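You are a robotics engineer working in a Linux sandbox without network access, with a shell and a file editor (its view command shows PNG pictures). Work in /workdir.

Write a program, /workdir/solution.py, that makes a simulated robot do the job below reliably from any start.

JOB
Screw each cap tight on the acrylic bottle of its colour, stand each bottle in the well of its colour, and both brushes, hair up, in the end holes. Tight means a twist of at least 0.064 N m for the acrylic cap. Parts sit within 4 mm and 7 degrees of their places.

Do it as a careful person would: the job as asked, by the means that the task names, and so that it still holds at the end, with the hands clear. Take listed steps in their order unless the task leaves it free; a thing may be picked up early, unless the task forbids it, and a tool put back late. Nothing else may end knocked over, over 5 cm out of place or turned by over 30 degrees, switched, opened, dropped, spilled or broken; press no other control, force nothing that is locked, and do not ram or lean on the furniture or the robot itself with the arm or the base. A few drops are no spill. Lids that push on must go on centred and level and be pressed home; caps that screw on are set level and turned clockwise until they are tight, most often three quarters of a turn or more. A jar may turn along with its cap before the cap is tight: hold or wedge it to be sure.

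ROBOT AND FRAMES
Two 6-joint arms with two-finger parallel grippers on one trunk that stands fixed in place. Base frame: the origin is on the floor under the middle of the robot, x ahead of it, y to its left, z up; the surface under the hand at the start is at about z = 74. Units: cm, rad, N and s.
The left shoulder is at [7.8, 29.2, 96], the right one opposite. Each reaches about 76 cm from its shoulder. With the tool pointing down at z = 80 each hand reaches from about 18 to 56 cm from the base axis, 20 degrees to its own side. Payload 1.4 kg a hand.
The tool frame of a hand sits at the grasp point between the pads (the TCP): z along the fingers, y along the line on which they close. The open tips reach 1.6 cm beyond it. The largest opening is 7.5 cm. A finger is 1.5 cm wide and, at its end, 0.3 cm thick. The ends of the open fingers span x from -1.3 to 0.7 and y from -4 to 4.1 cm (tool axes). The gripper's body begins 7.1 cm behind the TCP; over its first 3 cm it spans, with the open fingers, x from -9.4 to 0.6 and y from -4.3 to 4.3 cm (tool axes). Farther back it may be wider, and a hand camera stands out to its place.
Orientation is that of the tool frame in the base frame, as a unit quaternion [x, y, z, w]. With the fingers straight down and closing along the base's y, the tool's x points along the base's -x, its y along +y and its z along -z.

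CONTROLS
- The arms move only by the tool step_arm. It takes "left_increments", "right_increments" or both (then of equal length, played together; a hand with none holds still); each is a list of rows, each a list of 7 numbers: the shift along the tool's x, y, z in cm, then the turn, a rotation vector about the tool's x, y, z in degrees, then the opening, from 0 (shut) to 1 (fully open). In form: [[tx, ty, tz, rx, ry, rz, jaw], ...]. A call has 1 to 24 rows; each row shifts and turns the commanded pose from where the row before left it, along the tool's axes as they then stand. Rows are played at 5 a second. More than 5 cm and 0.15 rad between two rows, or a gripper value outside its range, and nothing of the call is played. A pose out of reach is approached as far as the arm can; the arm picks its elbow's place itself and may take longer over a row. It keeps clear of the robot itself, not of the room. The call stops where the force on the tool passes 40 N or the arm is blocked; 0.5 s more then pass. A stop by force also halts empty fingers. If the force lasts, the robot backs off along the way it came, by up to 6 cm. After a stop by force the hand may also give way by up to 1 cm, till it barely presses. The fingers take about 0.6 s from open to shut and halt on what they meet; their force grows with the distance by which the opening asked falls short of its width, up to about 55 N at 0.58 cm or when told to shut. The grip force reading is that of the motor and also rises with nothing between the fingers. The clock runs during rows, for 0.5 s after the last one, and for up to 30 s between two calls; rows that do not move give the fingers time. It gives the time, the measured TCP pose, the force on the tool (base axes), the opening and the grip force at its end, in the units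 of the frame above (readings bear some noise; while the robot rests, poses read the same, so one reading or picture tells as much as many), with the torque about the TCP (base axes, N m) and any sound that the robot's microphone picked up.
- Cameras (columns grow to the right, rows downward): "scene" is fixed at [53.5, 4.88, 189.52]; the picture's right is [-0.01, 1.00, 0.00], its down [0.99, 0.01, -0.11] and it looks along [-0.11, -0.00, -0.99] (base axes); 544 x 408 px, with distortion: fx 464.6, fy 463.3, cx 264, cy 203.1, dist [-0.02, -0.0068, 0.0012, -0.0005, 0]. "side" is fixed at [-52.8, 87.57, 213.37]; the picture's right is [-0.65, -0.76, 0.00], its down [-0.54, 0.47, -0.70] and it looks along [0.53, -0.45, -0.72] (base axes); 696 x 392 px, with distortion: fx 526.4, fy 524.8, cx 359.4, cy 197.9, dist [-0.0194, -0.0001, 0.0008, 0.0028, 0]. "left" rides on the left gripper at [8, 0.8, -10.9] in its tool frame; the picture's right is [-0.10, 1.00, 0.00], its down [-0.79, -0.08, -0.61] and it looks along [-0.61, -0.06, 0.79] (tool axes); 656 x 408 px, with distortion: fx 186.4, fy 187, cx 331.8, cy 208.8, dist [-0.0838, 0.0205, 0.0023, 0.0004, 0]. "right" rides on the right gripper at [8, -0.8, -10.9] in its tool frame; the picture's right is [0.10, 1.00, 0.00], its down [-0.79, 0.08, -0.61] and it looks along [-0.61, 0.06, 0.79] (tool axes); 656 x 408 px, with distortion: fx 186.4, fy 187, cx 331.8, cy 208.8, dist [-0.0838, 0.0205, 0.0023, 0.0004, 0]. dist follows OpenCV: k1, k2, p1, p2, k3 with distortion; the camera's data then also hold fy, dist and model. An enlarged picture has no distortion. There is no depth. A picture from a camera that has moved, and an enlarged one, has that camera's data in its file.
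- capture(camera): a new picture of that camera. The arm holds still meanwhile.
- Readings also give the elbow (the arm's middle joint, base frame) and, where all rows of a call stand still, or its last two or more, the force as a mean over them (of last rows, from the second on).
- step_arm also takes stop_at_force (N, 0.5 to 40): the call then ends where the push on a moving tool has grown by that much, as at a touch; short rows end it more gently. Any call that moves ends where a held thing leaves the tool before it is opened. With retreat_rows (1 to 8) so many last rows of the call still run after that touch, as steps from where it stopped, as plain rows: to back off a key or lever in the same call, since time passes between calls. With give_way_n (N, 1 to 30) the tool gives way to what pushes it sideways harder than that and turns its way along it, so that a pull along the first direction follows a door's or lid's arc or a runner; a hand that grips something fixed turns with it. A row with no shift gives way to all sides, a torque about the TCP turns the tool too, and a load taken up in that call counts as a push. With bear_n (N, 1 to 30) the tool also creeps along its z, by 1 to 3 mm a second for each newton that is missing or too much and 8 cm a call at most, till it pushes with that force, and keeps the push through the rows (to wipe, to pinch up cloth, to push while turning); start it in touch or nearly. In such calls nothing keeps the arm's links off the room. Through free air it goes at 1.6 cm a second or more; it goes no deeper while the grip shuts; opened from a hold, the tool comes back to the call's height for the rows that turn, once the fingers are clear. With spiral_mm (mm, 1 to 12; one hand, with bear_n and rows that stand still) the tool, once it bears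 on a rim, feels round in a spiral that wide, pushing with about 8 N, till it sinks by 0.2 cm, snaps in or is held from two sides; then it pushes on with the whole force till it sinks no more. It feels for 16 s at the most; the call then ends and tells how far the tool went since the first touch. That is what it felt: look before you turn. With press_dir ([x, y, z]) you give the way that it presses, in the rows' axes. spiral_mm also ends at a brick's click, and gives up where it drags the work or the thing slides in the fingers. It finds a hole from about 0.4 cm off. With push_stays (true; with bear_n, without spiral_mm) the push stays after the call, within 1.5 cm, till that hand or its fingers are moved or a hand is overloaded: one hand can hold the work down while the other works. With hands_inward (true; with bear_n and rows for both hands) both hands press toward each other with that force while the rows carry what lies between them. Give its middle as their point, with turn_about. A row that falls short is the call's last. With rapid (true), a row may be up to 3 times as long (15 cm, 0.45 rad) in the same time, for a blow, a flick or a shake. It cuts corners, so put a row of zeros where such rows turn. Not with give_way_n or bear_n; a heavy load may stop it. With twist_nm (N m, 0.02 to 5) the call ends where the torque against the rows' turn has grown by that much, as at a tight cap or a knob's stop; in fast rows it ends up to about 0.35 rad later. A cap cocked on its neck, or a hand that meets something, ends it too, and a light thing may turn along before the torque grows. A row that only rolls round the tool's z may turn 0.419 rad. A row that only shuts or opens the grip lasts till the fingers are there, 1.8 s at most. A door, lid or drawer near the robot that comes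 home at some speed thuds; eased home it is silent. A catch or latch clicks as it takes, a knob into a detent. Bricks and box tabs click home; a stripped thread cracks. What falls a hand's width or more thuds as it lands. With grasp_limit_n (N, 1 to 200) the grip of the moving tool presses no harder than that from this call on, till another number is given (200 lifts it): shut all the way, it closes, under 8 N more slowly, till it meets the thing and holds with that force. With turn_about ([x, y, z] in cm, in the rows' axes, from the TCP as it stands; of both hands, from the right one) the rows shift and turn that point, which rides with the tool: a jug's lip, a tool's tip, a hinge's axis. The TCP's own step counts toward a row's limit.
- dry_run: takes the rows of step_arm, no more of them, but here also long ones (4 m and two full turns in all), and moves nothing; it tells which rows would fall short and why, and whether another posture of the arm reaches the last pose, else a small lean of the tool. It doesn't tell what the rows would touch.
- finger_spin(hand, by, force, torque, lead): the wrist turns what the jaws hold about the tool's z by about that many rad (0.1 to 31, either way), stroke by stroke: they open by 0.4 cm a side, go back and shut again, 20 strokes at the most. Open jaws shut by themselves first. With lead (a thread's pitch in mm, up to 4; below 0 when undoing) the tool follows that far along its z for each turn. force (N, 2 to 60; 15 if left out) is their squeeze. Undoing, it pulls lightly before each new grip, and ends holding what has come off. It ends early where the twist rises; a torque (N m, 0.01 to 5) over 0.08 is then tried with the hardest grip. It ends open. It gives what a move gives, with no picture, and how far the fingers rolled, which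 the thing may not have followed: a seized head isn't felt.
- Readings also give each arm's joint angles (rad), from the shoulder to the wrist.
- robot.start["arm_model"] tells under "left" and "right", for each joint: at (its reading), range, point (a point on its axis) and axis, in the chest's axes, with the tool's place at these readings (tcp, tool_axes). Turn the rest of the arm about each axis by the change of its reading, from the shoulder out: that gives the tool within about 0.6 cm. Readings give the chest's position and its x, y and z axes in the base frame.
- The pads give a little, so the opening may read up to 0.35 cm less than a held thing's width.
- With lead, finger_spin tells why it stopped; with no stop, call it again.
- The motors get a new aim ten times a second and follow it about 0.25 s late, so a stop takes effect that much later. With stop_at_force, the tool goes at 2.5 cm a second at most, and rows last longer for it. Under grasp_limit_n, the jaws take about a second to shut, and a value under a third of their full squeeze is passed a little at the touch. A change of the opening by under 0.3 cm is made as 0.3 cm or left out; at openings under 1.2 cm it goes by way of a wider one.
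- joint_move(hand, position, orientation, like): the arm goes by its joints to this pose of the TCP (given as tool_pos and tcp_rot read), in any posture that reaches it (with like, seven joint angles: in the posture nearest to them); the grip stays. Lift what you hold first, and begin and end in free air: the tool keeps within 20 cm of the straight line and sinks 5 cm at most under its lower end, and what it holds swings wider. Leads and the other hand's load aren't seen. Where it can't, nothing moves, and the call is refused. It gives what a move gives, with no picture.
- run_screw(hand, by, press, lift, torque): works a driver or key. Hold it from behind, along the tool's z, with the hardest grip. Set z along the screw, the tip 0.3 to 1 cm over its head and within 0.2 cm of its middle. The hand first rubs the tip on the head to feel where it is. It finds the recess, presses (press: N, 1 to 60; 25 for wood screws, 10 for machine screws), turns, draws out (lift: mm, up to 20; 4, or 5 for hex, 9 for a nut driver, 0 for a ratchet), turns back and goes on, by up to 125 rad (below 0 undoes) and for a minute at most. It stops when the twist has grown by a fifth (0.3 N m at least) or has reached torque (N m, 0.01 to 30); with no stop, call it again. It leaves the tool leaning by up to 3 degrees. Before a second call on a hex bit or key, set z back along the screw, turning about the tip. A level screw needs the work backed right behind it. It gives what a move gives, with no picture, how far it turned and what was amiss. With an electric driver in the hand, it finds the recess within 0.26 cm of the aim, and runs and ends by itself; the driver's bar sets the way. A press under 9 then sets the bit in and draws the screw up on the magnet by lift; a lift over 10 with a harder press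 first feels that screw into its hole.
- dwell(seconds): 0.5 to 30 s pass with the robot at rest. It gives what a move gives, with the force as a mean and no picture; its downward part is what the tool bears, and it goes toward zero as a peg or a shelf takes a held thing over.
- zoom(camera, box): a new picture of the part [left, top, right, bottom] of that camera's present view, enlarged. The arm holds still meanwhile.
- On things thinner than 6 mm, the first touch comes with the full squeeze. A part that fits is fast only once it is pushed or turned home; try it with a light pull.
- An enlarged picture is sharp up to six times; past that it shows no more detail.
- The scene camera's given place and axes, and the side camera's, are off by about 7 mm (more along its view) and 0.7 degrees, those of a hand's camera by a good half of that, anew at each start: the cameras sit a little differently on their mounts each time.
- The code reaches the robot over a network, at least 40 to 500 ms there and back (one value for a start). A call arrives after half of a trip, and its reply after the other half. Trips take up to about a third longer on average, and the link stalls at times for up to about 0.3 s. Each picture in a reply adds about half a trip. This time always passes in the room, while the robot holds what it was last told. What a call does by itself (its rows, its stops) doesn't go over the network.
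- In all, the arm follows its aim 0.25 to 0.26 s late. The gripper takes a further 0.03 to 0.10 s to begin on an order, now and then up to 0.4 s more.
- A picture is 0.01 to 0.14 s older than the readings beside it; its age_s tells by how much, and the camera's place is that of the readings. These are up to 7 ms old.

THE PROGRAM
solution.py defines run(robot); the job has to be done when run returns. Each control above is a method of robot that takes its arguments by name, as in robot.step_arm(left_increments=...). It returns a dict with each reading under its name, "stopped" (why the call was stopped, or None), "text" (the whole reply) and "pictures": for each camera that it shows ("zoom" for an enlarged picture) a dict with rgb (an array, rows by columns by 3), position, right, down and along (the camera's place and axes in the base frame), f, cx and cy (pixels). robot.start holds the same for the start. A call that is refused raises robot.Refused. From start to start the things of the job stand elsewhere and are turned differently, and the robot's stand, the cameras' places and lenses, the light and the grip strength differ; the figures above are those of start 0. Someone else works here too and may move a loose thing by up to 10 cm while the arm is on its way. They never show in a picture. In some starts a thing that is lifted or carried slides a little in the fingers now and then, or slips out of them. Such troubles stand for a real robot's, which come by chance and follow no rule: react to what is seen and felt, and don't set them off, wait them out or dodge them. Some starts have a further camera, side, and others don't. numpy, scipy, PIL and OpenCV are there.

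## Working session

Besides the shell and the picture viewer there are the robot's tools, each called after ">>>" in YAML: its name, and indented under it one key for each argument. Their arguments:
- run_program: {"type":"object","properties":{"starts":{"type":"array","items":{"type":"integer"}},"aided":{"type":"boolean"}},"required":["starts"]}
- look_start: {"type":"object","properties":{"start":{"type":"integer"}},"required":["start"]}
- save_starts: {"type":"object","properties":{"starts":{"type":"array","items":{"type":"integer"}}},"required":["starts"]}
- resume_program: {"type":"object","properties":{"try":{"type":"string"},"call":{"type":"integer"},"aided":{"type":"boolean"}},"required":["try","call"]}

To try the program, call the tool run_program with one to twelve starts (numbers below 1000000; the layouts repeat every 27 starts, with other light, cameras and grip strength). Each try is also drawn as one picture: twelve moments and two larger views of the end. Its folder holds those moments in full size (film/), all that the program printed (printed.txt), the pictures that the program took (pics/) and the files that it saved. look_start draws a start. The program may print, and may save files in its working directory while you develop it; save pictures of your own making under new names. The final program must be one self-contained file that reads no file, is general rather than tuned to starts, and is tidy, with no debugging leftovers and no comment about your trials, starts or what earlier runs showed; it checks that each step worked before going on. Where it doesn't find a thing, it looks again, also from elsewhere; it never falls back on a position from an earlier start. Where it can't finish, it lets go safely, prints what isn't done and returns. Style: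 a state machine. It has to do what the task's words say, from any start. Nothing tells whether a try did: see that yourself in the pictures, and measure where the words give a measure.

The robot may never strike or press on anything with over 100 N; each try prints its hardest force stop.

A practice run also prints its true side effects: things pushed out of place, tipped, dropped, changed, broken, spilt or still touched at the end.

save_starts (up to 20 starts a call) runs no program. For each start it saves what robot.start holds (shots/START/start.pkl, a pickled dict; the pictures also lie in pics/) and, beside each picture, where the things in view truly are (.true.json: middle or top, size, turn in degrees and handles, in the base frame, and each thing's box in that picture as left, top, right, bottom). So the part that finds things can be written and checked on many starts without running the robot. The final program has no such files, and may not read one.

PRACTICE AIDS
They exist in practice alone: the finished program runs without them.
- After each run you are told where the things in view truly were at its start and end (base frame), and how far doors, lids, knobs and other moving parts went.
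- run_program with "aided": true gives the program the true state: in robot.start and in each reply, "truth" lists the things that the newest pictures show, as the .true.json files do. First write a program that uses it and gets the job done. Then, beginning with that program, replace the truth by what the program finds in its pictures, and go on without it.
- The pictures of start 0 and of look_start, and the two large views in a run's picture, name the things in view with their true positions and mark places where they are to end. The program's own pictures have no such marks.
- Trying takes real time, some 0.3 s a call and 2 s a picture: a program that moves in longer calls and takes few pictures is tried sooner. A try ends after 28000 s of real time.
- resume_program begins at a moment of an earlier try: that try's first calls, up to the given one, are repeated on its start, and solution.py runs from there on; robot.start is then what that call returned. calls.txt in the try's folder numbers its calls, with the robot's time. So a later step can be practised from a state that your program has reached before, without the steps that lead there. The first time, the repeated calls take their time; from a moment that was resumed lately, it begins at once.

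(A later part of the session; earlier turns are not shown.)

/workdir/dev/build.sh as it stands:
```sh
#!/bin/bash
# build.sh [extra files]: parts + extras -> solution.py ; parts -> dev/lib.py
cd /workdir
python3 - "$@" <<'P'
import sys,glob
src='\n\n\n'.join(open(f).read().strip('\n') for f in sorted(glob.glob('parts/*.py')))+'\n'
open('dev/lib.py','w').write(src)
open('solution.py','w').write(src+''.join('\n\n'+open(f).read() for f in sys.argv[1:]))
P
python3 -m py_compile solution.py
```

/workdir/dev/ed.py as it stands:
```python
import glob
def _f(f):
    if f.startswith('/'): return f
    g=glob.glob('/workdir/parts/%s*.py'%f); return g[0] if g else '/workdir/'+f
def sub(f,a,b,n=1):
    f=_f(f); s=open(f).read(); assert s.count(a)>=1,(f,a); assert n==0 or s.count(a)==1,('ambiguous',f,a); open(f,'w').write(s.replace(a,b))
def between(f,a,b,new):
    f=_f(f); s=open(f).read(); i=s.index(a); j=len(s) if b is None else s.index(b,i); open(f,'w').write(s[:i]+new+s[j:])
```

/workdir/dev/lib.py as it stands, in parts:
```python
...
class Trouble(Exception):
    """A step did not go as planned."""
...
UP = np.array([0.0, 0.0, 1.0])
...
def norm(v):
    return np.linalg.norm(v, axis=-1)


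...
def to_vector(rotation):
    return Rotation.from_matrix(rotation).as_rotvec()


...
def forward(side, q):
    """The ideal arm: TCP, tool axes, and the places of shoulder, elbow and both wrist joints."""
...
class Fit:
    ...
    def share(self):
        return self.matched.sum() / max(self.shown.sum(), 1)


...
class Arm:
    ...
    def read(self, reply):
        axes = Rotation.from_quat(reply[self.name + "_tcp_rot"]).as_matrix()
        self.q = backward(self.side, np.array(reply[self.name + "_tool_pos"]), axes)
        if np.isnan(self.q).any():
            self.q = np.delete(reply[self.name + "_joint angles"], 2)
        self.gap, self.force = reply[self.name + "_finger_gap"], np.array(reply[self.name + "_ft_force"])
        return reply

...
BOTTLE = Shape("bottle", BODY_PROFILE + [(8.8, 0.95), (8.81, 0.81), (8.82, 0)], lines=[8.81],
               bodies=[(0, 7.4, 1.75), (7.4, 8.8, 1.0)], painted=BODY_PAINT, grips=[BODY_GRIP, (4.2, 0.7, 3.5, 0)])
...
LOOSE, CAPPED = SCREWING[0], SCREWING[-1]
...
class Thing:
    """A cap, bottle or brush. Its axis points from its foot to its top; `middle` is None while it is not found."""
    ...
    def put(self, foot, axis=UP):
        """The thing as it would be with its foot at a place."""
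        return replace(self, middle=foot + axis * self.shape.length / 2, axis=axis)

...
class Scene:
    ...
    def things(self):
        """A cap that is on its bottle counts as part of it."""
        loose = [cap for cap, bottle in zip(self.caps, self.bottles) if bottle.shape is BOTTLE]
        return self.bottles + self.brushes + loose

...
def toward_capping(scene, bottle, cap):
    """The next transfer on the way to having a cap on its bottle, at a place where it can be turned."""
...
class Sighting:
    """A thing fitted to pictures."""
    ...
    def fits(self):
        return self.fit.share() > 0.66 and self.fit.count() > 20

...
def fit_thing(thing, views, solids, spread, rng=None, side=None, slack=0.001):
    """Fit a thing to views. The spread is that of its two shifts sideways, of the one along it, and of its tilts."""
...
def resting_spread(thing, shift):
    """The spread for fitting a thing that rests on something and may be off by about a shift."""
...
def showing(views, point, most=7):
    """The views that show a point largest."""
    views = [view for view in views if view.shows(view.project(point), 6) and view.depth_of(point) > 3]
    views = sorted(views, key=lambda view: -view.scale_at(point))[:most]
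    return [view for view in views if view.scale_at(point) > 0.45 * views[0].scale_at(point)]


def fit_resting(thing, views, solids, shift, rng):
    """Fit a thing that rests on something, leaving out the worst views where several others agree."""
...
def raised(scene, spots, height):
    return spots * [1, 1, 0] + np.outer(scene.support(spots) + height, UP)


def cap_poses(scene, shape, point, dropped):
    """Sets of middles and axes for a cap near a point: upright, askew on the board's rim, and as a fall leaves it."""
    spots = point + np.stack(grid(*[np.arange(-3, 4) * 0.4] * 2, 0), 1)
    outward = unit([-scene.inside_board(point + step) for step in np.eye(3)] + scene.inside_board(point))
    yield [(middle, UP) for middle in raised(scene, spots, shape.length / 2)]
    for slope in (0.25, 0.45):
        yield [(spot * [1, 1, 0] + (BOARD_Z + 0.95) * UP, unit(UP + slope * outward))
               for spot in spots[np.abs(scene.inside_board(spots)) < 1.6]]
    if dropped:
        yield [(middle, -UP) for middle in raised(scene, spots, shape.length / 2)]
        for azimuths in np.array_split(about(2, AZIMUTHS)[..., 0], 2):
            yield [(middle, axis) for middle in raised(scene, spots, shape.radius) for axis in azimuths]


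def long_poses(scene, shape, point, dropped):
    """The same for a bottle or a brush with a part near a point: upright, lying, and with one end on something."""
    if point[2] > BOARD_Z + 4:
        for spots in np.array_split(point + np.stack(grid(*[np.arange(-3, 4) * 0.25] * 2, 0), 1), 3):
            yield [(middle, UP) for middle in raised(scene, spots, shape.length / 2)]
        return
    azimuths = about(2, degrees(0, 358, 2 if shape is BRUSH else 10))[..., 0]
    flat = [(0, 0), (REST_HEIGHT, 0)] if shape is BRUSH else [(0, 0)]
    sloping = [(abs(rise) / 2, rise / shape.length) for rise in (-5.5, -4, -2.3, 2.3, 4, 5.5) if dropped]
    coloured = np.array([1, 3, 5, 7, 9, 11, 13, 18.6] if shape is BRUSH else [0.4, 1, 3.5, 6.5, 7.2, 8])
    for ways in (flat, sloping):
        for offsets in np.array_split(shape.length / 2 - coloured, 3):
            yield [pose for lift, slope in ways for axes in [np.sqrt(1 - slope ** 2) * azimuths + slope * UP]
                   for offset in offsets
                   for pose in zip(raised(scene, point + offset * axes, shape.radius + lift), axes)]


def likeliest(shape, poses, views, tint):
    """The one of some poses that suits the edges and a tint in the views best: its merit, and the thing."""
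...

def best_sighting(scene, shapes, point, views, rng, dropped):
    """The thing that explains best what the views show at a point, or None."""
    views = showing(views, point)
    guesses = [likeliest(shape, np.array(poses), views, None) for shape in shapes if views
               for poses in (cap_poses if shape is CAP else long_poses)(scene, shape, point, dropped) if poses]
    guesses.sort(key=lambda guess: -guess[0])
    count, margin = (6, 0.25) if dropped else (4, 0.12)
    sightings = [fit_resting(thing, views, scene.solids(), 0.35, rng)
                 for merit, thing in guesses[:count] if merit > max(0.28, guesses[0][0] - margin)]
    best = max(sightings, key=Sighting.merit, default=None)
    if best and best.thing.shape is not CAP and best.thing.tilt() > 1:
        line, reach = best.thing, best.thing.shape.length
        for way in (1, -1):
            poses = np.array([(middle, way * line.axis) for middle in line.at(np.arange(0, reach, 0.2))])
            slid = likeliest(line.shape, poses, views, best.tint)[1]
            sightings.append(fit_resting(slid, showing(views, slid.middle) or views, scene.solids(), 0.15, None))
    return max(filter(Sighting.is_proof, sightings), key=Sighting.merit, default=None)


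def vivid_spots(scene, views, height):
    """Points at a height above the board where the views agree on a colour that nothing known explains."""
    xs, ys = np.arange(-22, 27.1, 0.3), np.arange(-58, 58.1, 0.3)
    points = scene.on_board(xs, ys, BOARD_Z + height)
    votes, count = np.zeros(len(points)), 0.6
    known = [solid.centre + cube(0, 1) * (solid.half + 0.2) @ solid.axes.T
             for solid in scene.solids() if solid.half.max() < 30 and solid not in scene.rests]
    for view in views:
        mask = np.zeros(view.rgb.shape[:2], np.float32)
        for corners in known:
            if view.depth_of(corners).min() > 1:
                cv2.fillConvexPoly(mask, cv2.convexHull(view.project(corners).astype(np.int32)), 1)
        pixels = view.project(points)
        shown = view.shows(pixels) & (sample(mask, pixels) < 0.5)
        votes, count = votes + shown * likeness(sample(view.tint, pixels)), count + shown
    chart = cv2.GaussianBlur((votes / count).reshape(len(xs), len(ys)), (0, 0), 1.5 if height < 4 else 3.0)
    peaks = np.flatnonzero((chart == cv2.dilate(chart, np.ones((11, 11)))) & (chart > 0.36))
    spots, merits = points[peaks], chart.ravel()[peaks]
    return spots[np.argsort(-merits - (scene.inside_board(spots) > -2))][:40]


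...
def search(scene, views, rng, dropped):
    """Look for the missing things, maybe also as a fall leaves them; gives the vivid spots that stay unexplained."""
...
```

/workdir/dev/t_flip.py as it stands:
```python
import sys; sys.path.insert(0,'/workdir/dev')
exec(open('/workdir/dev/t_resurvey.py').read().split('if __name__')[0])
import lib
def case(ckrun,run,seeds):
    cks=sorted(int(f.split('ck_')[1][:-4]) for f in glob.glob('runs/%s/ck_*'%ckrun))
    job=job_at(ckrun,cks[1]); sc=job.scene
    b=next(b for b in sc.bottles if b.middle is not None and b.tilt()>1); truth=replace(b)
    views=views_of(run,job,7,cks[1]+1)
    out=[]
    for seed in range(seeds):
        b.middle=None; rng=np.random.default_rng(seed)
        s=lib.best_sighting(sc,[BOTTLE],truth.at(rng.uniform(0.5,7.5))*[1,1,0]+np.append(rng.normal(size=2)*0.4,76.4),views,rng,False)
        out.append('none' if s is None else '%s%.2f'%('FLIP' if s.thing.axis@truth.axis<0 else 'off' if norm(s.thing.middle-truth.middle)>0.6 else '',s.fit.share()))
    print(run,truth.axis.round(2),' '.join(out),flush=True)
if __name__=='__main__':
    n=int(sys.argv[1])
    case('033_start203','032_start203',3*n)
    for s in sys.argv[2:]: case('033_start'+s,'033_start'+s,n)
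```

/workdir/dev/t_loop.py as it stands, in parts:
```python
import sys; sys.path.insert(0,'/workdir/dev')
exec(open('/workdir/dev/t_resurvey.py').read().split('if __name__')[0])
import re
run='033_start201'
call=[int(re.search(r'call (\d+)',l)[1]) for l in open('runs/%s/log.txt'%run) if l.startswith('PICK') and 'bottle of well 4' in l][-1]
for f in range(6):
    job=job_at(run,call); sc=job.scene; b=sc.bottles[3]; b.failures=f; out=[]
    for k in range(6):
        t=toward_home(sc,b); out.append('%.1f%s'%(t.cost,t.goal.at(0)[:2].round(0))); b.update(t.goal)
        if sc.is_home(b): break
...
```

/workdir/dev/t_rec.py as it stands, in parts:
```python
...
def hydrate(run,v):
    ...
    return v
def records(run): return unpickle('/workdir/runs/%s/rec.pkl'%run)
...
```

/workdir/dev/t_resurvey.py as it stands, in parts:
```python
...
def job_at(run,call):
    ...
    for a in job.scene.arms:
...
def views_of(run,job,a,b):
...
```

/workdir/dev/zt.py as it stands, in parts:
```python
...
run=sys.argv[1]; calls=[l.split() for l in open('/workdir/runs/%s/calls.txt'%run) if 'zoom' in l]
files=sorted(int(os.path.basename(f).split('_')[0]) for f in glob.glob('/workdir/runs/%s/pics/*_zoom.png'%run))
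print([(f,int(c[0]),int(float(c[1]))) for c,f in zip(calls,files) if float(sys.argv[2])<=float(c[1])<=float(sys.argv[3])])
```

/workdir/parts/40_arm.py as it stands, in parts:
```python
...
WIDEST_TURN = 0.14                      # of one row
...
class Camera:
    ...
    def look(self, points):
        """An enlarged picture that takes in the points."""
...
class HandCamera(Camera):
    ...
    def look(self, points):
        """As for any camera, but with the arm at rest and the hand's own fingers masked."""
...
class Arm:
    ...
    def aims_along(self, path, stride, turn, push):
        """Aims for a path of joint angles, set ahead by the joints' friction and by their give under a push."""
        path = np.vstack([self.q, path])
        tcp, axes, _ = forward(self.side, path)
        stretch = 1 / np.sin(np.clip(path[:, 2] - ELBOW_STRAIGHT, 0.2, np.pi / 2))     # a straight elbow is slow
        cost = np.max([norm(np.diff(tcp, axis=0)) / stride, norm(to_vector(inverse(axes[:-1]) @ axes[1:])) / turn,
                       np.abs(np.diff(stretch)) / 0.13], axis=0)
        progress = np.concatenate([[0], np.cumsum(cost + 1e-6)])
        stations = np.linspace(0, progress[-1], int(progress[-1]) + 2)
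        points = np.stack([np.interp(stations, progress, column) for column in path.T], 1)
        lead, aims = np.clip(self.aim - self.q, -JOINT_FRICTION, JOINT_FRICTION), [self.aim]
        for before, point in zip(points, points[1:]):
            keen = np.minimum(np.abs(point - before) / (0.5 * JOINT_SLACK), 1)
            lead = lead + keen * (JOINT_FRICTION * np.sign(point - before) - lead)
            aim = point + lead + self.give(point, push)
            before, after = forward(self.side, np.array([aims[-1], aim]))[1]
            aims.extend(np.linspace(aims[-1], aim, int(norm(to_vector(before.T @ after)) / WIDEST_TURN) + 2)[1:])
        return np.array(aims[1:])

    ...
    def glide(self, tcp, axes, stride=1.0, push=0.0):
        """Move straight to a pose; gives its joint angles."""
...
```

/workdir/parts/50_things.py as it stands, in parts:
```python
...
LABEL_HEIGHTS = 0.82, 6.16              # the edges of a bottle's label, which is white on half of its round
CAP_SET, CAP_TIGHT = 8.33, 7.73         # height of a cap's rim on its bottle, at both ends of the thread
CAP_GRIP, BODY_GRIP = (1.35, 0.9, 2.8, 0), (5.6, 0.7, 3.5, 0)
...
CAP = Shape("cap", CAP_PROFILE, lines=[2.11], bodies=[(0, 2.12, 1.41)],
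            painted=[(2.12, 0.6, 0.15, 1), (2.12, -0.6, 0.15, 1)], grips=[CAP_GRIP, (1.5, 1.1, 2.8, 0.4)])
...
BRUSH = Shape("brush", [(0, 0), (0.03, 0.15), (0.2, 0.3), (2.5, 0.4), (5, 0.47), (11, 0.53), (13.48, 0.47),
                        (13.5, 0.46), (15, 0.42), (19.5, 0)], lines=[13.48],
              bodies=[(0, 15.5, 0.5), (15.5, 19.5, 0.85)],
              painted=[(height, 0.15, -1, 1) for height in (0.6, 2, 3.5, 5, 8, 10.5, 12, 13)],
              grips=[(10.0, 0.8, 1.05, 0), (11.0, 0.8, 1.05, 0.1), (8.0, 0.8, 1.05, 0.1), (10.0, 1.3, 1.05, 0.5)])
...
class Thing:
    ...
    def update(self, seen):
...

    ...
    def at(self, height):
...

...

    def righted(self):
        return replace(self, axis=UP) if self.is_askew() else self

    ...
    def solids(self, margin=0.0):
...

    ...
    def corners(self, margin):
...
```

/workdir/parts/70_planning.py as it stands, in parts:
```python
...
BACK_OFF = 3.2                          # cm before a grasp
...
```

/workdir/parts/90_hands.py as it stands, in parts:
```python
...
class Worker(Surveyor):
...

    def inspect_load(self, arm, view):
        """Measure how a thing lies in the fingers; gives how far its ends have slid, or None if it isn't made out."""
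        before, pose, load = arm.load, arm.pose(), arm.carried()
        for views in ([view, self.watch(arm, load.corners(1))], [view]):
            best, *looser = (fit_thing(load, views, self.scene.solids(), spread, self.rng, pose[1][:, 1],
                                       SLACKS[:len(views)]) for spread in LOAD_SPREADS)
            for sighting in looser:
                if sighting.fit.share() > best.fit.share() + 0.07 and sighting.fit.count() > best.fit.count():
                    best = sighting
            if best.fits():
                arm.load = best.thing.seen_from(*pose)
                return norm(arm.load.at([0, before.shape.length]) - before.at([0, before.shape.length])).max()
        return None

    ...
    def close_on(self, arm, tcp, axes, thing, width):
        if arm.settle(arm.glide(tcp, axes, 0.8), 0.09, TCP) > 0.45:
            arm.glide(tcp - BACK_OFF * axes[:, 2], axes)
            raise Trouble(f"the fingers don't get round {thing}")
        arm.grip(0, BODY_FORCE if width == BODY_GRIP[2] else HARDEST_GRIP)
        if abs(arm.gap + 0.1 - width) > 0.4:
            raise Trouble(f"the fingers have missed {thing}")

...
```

```bash
cd /workdir; cat > /tmp/e2.py <<'EOF'
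import sys; sys.path.insert(0,'/workdir/dev')
from ed import *
sub('40','''            before, after = forward(self.side, np.array([aims[-1], aim]))[1]
            aims.extend(np.linspace(aims[-1], aim, int(norm(to_vector(before.T @ after)) / WIDEST_TURN) + 2)[1:])
''','''            old, new = forward(self.side, np.array([aims[-1], aim]))[1]
            aims.extend(np.linspace(aims[-1], aim, int(norm(to_vector(old.T @ new)) / WIDEST_TURN) + 2)[1:])
''')
between('80','def best_sighting(','def vivid_spots','''def slid_along(scene, sighting, views, rng):
    """Sightings of a lying thing at the likeliest places along its line, either way round."""
    line = sighting.thing
    for way in (1, -1):
        poses = np.array([(middle, way * line.axis) for middle in line.at(np.arange(0, line.shape.length, 0.2))])
        slid = likeliest(line.shape, poses, views, sighting.tint)[1]
        for shift, chance in ((0.15, None), (0.35, rng)):
            yield fit_resting(slid, showing(views, slid.middle) or views, scene.solids(), shift, chance)


def best_sighting(scene, shapes, point, views, rng, dropped):
    """The thing that explains best what the views show at a point, or None."""
    views = showing(views, point)
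    guesses = [likeliest(shape, np.array(poses), views, None) for shape in shapes if views
               for poses in (cap_poses if shape is CAP else long_poses)(scene, shape, point, dropped) if poses]
    guesses.sort(key=lambda guess: -guess[0])
    count, margin = (6, 0.25) if dropped else (4, 0.12)
    sightings = [fit_resting(thing, views, scene.solids(), 0.35, rng)
                 for merit, thing in guesses[:count] if merit > max(0.28, guesses[0][0] - margin)]
    for _ in range(2):
        best = max(sightings, key=Sighting.merit, default=None)
        if best and best.thing.is_lying():
            sightings += slid_along(scene, best, views, rng)
    return max(filter(Sighting.is_proof, sightings), key=Sighting.merit, default=None)


''')
sub('50','''    def righted(self):''','''    def is_lying(self):
        """Whether it is a bottle or a brush that lies on its side."""
        return self.shape is not CAP and abs(self.axis[2]) < 0.55

    def righted(self):''')
sub('80','''            yield [(middle, UP) for middle in raised(scene, spots, shape.length / 2)]
        return
''','''            yield [(middle, UP) for middle in raised(scene, spots, shape.length / 2)]
            yield [(middle, -UP) for middle in raised(scene, spots, shape.length / 2) if dropped]
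        return
''')
sub('80','''a point: upright, lying, and with one end on something."""''','''a point: on end, lying, and with one end on something."""''')
EOF
python3 /tmp/e2.py; dev/build.sh; (python3 dev/t_loop.py > /tmp/loop.txt 2>&1 &); time python3 dev/t_flip.py 10 203 211; cat /tmp/loop.txt; ls runs | grep 033
```

```text
032_start203 [-0.06 -1.   -0.05] 0.89 0.88 0.89 0.91 0.89 0.91 0.89 0.90 0.91 0.90 0.91 0.91 0.90 0.89 0.89 0.90 0.90 0.89 0.90 0.89 0.90 0.89 0.89 0.89 0.89 0.90 0.89 0.89 0.90 0.90
033_start203 [-0.06 -1.   -0.05] 0.91 0.91 0.90 0.91 0.91 0.92 0.91 0.91 0.91 0.91
033_start211 [-0.07  1.    0.04] 0.89 0.90 0.89 0.89 0.89 0.89 0.89 0.89 0.88 0.90
0 6.0[57.  7.] HOME
1 7.5[57.  7.] HOME
2 8.7[57.  7.] HOME
3 8.1[57.  7.] HOME
4 10.4[57.  7.] HOME
5 7.9[57.  7.] HOME
033_start201
033_start203
033_start211
033_start216
033_start222
033_start230
033_start232
033_start234
033_start237
033_start238
033_start257
033_start284
real	1m40.391s
user	1m38.256s
sys	0m2.397s
```

```bash
cd /workdir; ls runs/*/rec.pkl | wc -l; ls runs | sed 's/_.*//' | uniq -c | tail -14; df -h /workdir | tail -1; cat > dev/t_ends.py <<'EOF'
import sys; sys.path.insert(0,'/workdir/dev')
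from t_rec import *
import lib
class Sc:
    def __init__(s,solids): s.s=solids
    def solids(s,w=()): return s.s
rng=np.random.default_rng(0)
for f in sorted(glob.glob('runs/0[23]*/rec.pkl'))[::-1]:
    run=f.split('/')[1]
    if not glob.glob('runs/%s/pics/*_zoom.png'%run): continue
    try: R=records(run)
    except Exception as e: continue
    seen=set(); out=[]
    for r in R:
        t=r['out']
        if t.shape.name=='bottle' and abs(t.axis[2])<0.2 and t.middle[2]<77.2 and len(r['views'])==1 and np.max(r['slack'])<.01 and r['views'][0].call not in seen and r['share']>0.6:
            seen.add(r['views'][0].call); v=hydrate(run,r['views'][0])
            t=Thing(BOTTLE if t.shape.length<9 else CAPPED,0,t.middle,t.axis)
            s=fit_thing(t,[v],r['solids'],resting_spread(t,0.25),rng)
            fl=t.put(t.at(7.0),-t.axis)
            s2=fit_thing(fl,[v],r['solids'],resting_spread(fl,0.8),rng)
            al=[x for x in lib.slid_along(Sc(r['solids']),s,[v],rng) if x.thing.axis@t.axis<0]
            b=max(al,key=Sighting.merit)
            out.append('%.2f/%.2f f%.2f/%.2f s%.2f/%.2f@%.1f'%(s.fit.share(),s.merit(),s2.fit.share(),s2.merit(),b.fit.share(),b.merit(),(b.thing.at(0)-t.at(0))@t.axis))
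    if out: print(run,' | '.join(out),flush=True)
EOF
time timeout 500 python3 dev/t_ends.py
```

```text
74
      6 020
      6 021
      1 022
      1 023
      6 024
      1 025
     12 026
      1 027
      1 028
      9 029
     12 030
     12 031
     12 032
     12 033
/dev/vda        252G   11G   71G  14% /
033_start203 0.76/1.18 f0.68/1.11 s0.68/1.13@7.1 | 0.79/1.21 f0.70/1.14 s0.64/1.09@7.2 | 0.86/1.29 f0.64/1.06 s0.63/1.07@7.1 | 0.91/1.37 f0.61/1.06 s0.68/1.13@7.2
033_start201 0.92/1.39 f0.55/0.98 s0.52/0.97@7.2
031_start87 0.94/1.36 f0.66/1.06 s0.64/1.03@7.2
031_start81 0.97/1.43 f0.66/1.11 s0.71/1.15@7.1
031_start70 0.86/1.28 f0.64/1.10 s0.67/1.13@7.0 | 0.87/1.29 f0.75/1.21 s0.70/1.14@6.8 | 0.89/1.35 f0.64/1.09 s0.67/1.13@7.2 | 0.89/1.35 f0.62/1.08 s0.68/1.13@7.3
031_start48 0.92/1.39 f0.70/1.16 s0.72/1.18@7.2
030_start75 0.91/1.37 f0.55/0.99 s0.63/1.08@7.2
030_start64 0.91/1.38 f0.67/1.12 s0.67/1.12@7.2
030_start60 0.86/1.24 f0.55/0.93 s0.61/1.07@7.0 | 0.92/1.34 f0.71/1.13 s0.71/1.14@7.0
030_start54 0.87/1.34 f0.67/1.10 s0.71/1.15@7.1 | 0.89/1.31 f0.69/1.10 s0.69/1.10@7.4 | 0.93/1.37 f0.80/1.21 s0.79/1.20@7.2 | 0.89/1.31 f0.77/1.18 s0.81/1.22@7.3 | 0.98/1.42 f0.72/1.03 s0.74/1.06@7.2 | 0.94/1.41 f0.48/0.73 s0.57/1.02@7.3 | 0.98/1.44 f0.52/0.97 s0.54/0.99@7.2
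029_start43 0.94/1.37 f0.68/1.14 s0.66/1.13@7.0 | 0.92/1.34 f0.62/1.06 s0.64/1.08@6.8 | 0.85/1.27 f0.64/1.07 s0.72/1.15@6.9 | 0.89/1.35 f0.69/1.15 s0.70/1.16@7.2 | 0.89/1.36 f0.66/1.12 s0.70/1.16@7.2
029_start41 0.88/1.35 f0.51/0.79 s0.61/1.06@7.2 | 0.83/1.30 f0.65/1.06 s0.62/1.05@8.6
029_start37 0.90/1.37 f0.62/0.86 s0.61/1.06@7.2
029_start33 0.93/1.26 f0.52/0.74 s0.57/0.95@7.2 | 0.77/1.19 f0.72/0.84 s0.76/0.88@7.1 | 0.83/1.23 f0.56/0.95 s0.56/0.95@7.0
029_start30 0.96/1.39 f0.57/0.68 s0.64/1.09@7.3 | 0.89/1.22 f0.54/0.84 s0.61/1.00@7.3 | 0.87/1.34 f0.40/0.85 s0.54/0.99@7.3
026_start22 0.95/1.42 f0.63/1.09 s0.53/0.98@7.2 | 0.95/1.42 f0.68/1.14 s0.62/1.08@7.0
026_start20 0.62/0.77 f0.77/0.90 s0.54/0.77@10.9 | 0.89/1.28 f0.58/0.85 s0.73/1.04@7.2 | 0.62/0.75 f0.69/0.90 s0.50/0.76@9.9
026_start18 0.82/1.24 f0.57/1.02 s0.63/1.10@6.9 | 0.91/1.34 f0.60/1.07 s0.62/1.07@7.2 | 0.99/1.46 f0.57/1.03 s0.57/1.03@7.3
020_start9 0.83/1.25 f0.74/0.97 s0.75/1.16@7.2 | 0.90/1.30 f0.81/0.92 s0.68/1.09@7.3 | 0.67/0.88 f0.82/1.19 s0.81/1.20@7.1 | 0.86/1.29 f0.65/1.05 s0.74/1.21@7.0
020_start5 0.88/1.30 f0.56/0.88 s0.48/0.83@6.9 | 0.90/1.33 f0.58/0.65 s0.51/0.86@7.1 | 0.88/1.24 f0.53/0.94 s0.58/1.00@7.3 | 0.94/1.41 f0.46/0.88 s0.48/0.91@7.3 | 0.85/1.32 f0.51/0.93 s0.54/0.97@7.4
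real	0m25.405s
user	0m20.378s
sys	0m0.383s
```

```bash
cd /workdir; cat > /tmp/e3.py <<'EOF'
import sys; sys.path.insert(0,'/workdir/dev')
from ed import *
sub('90','''    def inspect_load(self''','''    def check_ends(self, arm, bottle):
        """Make sure that the ends of a lying bottle, which look much alike from afar, have not been mixed up."""
        views, solids = [arm.camera.look(bottle.corners(2))], self.scene.solids([bottle])
        kept, swapped = (fit_thing(guess, views, solids, resting_spread(guess, 0.25), self.rng)
                         for guess in (bottle, bottle.put(bottle.at(SHOULDER), -bottle.axis)))
        if swapped.fits() and swapped.merit() > kept.merit() + 0.05:
            bottle.update(swapped.thing)
            raise Trouble(f"{bottle} lies the other way round")

    def inspect_load(self''')
sub('90','''            arm.glide(tcp - BACK_OFF * axes[:, 2], axes)
        self.close_on(arm, tcp, axes, thing, transfer.width)
''','''            arm.glide(tcp - BACK_OFF * axes[:, 2], axes)
        if thing.is_lying() and thing.shape is not BRUSH:
            self.check_ends(arm, thing)
        self.close_on(arm, tcp, axes, thing, transfer.width)
''')
sub('50','''CAP_SET, CAP_TIGHT = 8.33''','''SHOULDER = 7.15                         # the height at which a bottle's body ends, to the eye
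CAP_SET, CAP_TIGHT = 8.33''')
EOF
python3 /tmp/e3.py; dev/build.sh; sed -n 1,40p dev/t_find.py; (time python3 dev/t_find.py) 2>&1 | tail -40
```

```text
import sys,time; sys.path.insert(0,'/workdir/dev')
from ld import *
verbose='-v' in sys.argv
_bs=lib.best_sighting
def bs(scene,shapes,point,views,rng,o):
    r=_bs(scene,shapes,point,views,rng,o)
    if verbose: print('   cand',point,None if r is None else (r.thing.shape.name,r.thing.middle,r.thing.axis,'%.2f'%r.fit.share(),r.fit.count(),'%.2f'%r.painted,r.tint,paint_of(scene,r.tint)))
    return r
lib.best_sighting=bs
_fr=lib.fit_resting
def fr(thing,views,*a):
    r=_fr(thing,views,*a)
    if '-vv' in sys.argv: print('        ',thing.shape.name,thing.middle,thing.axis,'->',r.thing.middle,r.thing.axis,'%.2f %.2f m%.2f'%(r.fit.share(),r.painted,r.merit()),r.fit.matched,r.fit.shown,len(views))
    return r
lib.fit_resting=fr
for s in [int(a) for a in sys.argv[1:] if a[0]!='-'] or SURVEYS:
    D=survey(s); S=D['S']; T=D['true']; sc=Scene(S.arms); sc.stand=D['stand']; sc.lay_board(); t0=time.time()
    views=D['sweep']+D['cal'][0]+D['cal'][1]+([] if '-n' in sys.argv else D['over'])
    sc.hues=sc.stand.hues(D['cal'][0]+D['cal'][1])
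    search(sc,views,np.random.default_rng(0),False)
    out=[]
    for a,b in zip(sc.bottles+sc.caps+sorted(sc.brushes,key=lambda b:1e9 if b.middle is None else sc.stand.local(b.middle)[0]),T.bottles+T.caps+T.brushes):
        out.append('MISS(%s%s)'%(b.shape.name,b.paint) if a.middle is None else '%.2f/%d'%(norm(a.middle-b.middle),np.degrees(abs(a.tilt()-b.tilt()) if b.shape is CAP else angle_between(a.axis,b.axis))))
    print(s,' '.join(out),'t%.0f'%(time.time()-t0),np.degrees(np.arctan2(*sc.hues.T[::-1])).round())
0 0.11/0 0.09/0 0.03/0 0.09/0 0.14/0 0.05/0 0.08/0 0.06/0 0.08/0 0.13/0 0.09/1 0.05/1 t12 [-176.  -91.   23.   71.  130.]
2 0.06/0 0.06/0 0.06/0 0.08/0 0.08/0 0.07/0 0.05/0 0.03/0 0.06/0 0.07/0 0.06/1 0.06/1 t9 [-175.  -92.   23.   74.  130.]
4 0.07/0 0.05/0 0.06/0 0.10/0 0.04/0 0.15/0 0.06/0 0.08/0 0.10/0 0.13/0 0.08/1 0.06/1 t12 [-174.  -92.   24.   72.  129.]
6 0.08/0 0.13/1 0.12/0 0.46/1 0.13/0 0.15/0 0.18/0 0.07/0 0.13/0 0.18/0 0.20/1 0.16/0 t23 [-175.  -92.   24.   71.  130.]
8 0.08/0 0.09/0 0.15/1 0.11/0 0.03/0 0.06/0 0.06/0 0.08/0 0.15/2 0.05/1 0.06/1 0.06/0 t10 [-174.  -91.   22.   70.  130.]
11 0.03/0 0.05/0 0.05/0 0.05/1 0.13/0 0.08/0 0.07/0 0.09/0 0.05/0 0.11/0 0.11/0 0.08/1 t9 [-175.  -91.   24.   72.  129.]
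16 0.06/0 0.07/0 0.06/0 0.11/0 0.06/0 0.10/0 0.07/0 0.09/1 0.09/0 0.08/0 0.06/0 0.06/0 t13 [-174.  -92.   23.   71.  130.]
24 0.02/0 0.01/0 0.09/0 0.14/0 0.12/0 0.06/0 0.09/1 0.17/2 0.08/0 0.08/0 0.08/0 0.04/0 t8 [-176.  -92.   27.   75.  129.]
26 0.10/0 0.03/0 0.26/0 0.07/0 0.14/0 0.13/0 0.21/0 0.09/0 0.14/0 0.10/0 0.07/1 0.04/1 t10 [-174.  -91.   23.   72.  129.]
28 0.05/0 0.19/0 0.04/0 0.08/0 0.06/0 0.03/0 0.09/0 0.08/0 0.05/0 0.07/0 0.06/0 0.06/0 t10 [-175.  -92.   23.   72.  130.]

real	1m58.653s
user	1m57.001s
sys	0m1.112s
```

```bash
cd /workdir; cat > dev/t_upside.py <<'EOF'
import sys; sys.path.insert(0,'/workdir/dev')
exec(open('/workdir/dev/t_resurvey.py').read().split('if __name__')[0])
import lib
cks=sorted(int(f.split('ck_')[1][:-4]) for f in glob.glob('runs/033_start203/ck_*'))
job=job_at('033_start203',cks[1]); sc=job.scene
calls=[int(l.split()[0]) for l in open('/workdir/runs/032_start203/calls.txt') if 'zoom' in l]
files=sorted(glob.glob('/workdir/runs/032_start203/pics/*_zoom.png'),key=lambda f:int(os.path.basename(f).split('_')[0]))
nums=[int(os.path.basename(f).split('_')[0]) for f in files]
a=[c for c,n in zip(calls,nums) if 795<=n<=830]
print(a[0],a[-1],len(nums),nums[-1])
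for t in sc.things(): t.middle=None
for b in sc.bottles[:4]: b.shape=CAPPED
views=views_of('032_start203',job,a[0],a[-1])
rng=np.random.default_rng(0)
for dropped in (False,True):
    print(lib.search(sc,views,rng,dropped))
    for t in sc.things(): print(t,None if t.middle is None else (t.middle.round(1),t.axis.round(2)))
b=sc.bottles[4]; cap=sc.caps[4]
for k in range(5):
    t=toward_capping(sc,b,cap)
    if t is None: print('no plan'); break
    print(t.thing,t.cost,t.goal.middle.round(1),t.goal.axis.round(2)); 
    if t.onto: break
    t.thing.update(t.goal)
EOF
time python3 dev/t_upside.py; cat runs/032_start203/printed.txt
```

```text
741 774 430 1404
[array([ 44.15, -36.65,  81.8 ]), array([ 65.42, -46.92,  81.8 ]), array([38.58,  6.57, 81.8 ]), array([37.06, -0.33, 81.8 ]), array([ 71.17, -29.83,  81.8 ]), array([ 27.57, -62.1 ,  81.8 ]), array([ 43.55, -36.65,  76.4 ]), array([ 75.97, -29.25,  76.4 ]), array([ 69.91, -49.33,  76.4 ]), array([ 71.69, -54.44,  76.4 ]), array([ 71.08, -56.83,  76.4 ]), array([ 75.36, -31.95,  76.4 ]), array([ 75.88, -56.85,  76.4 ]), array([ 75.88, -59.25,  76.4 ]), array([ 75.9 , -52.95,  76.4 ])]
the bottle of well 1 (array([ 47.5, -29.1,  79.5]), array([ 0., -0.,  1.]))
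the bottle of well 2 (array([40.7, 12.2, 79.5]), array([-0., -0.,  1.]))
the bottle of well 3 (array([ 40. , -23.2,  79.5]), array([-0., -0.,  1.]))
the bottle of well 4 (array([46.4, 22.6, 79.6]), array([-0., -0.,  1.]))
the bottle of well 5 None
a brush (array([41.9, -4.7, 76.3]), array([-0., -1.,  0.]))
a brush (array([37.1, -4.7, 76.4]), array([ 0.  , -1.  , -0.02]))
the cap of well 5 (array([50.7, 15.4, 75.7]), array([ 0., -0.,  1.]))
[array([ 65.42, -46.92,  81.8 ]), array([ 71.17, -29.83,  81.8 ]), array([ 27.57, -62.1 ,  81.8 ]), array([ 75.97, -29.25,  76.4 ]), array([ 69.91, -49.33,  76.4 ]), array([ 71.69, -54.44,  76.4 ]), array([ 71.08, -56.83,  76.4 ]), array([ 75.36, -31.95,  76.4 ]), array([ 75.88, -56.85,  76.4 ]), array([ 75.88, -59.25,  76.4 ]), array([ 75.9 , -52.95,  76.4 ])]
the bottle of well 1 (array([ 47.5, -29.1,  79.5]), array([ 0., -0.,  1.]))
the bottle of well 2 (array([40.7, 12.2, 79.5]), array([-0., -0.,  1.]))
the bottle of well 3 (array([ 40. , -23.2,  79.5]), array([-0., -0.,  1.]))
the bottle of well 4 (array([46.4, 22.6, 79.6]), array([-0., -0.,  1.]))
the bottle of well 5 (array([ 43.9, -36.9,  79.1]), array([-0., -0., -1.]))
a brush (array([41.9, -4.7, 76.3]), array([-0., -1.,  0.]))
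a brush (array([37.1, -4.7, 76.4]), array([ 0.  , -1.  , -0.02]))
the cap of well 5 (array([50.7, 15.4, 75.7]), array([ 0., -0.,  1.]))
the bottle of well 5 10.025962881924633 [ 40.1 -33.   76.4] [0. 1. 0.]
the bottle of well 5 6.033105818025995 [ 40.1 -33.   76.4] [-0. -1.  0.]
the bottle of well 5 2.88431285290819 [ 44. -37.  79.] [0. 0. 1.]
the cap of well 5 5.825185812091498 [36.2  9.  75.7] [0. 0. 1.]
the cap of well 5 2.6501391039394866 [ 44. -37.  84.] [0. 0. 1.]
PLACE: the bottle of well 5 is not to be seen where it should be
Not done: the cap on the bottle of well 5 is not tight.
Not done: the bottle of well 5 is not in its place.
real	0m32.112s
user	0m30.625s
sys	0m1.557s
```

```bash
cd /workdir; awk 'length>120' dev/lib.py; cp -r parts /tmp/parts_034; cat dev/go.sh; dev/go.sh "MODES={}"; tail -5 solution.py
```

```text
#!/bin/bash
# go.sh "python config line(s)": build with harness; e.g. go.sh "RESUME=('019_start2',80); MODES={None:'0b'}"
cd /workdir; python3 - "$1" <<'Q'
import sys
open('dev/trace_cfg.py','w').write(open('dev/trace.py').read().replace('#CONFIG',sys.argv[1]))
Q
dev/build.sh dev/harness.py dev/trace_cfg.py
            a.stations=[]
            for v in vs: a.note(v)
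    try: _J[0].run()
    finally:
        dump('rec.pkl',R,REC); dump('sends.pkl',R,SENDS); print('calls',R.n,'t',R.t,'cpu %.0f'%(time.process_time()-_T0),'MB',__import__('resource').getrusage(0).ru_maxrss//1024)
```

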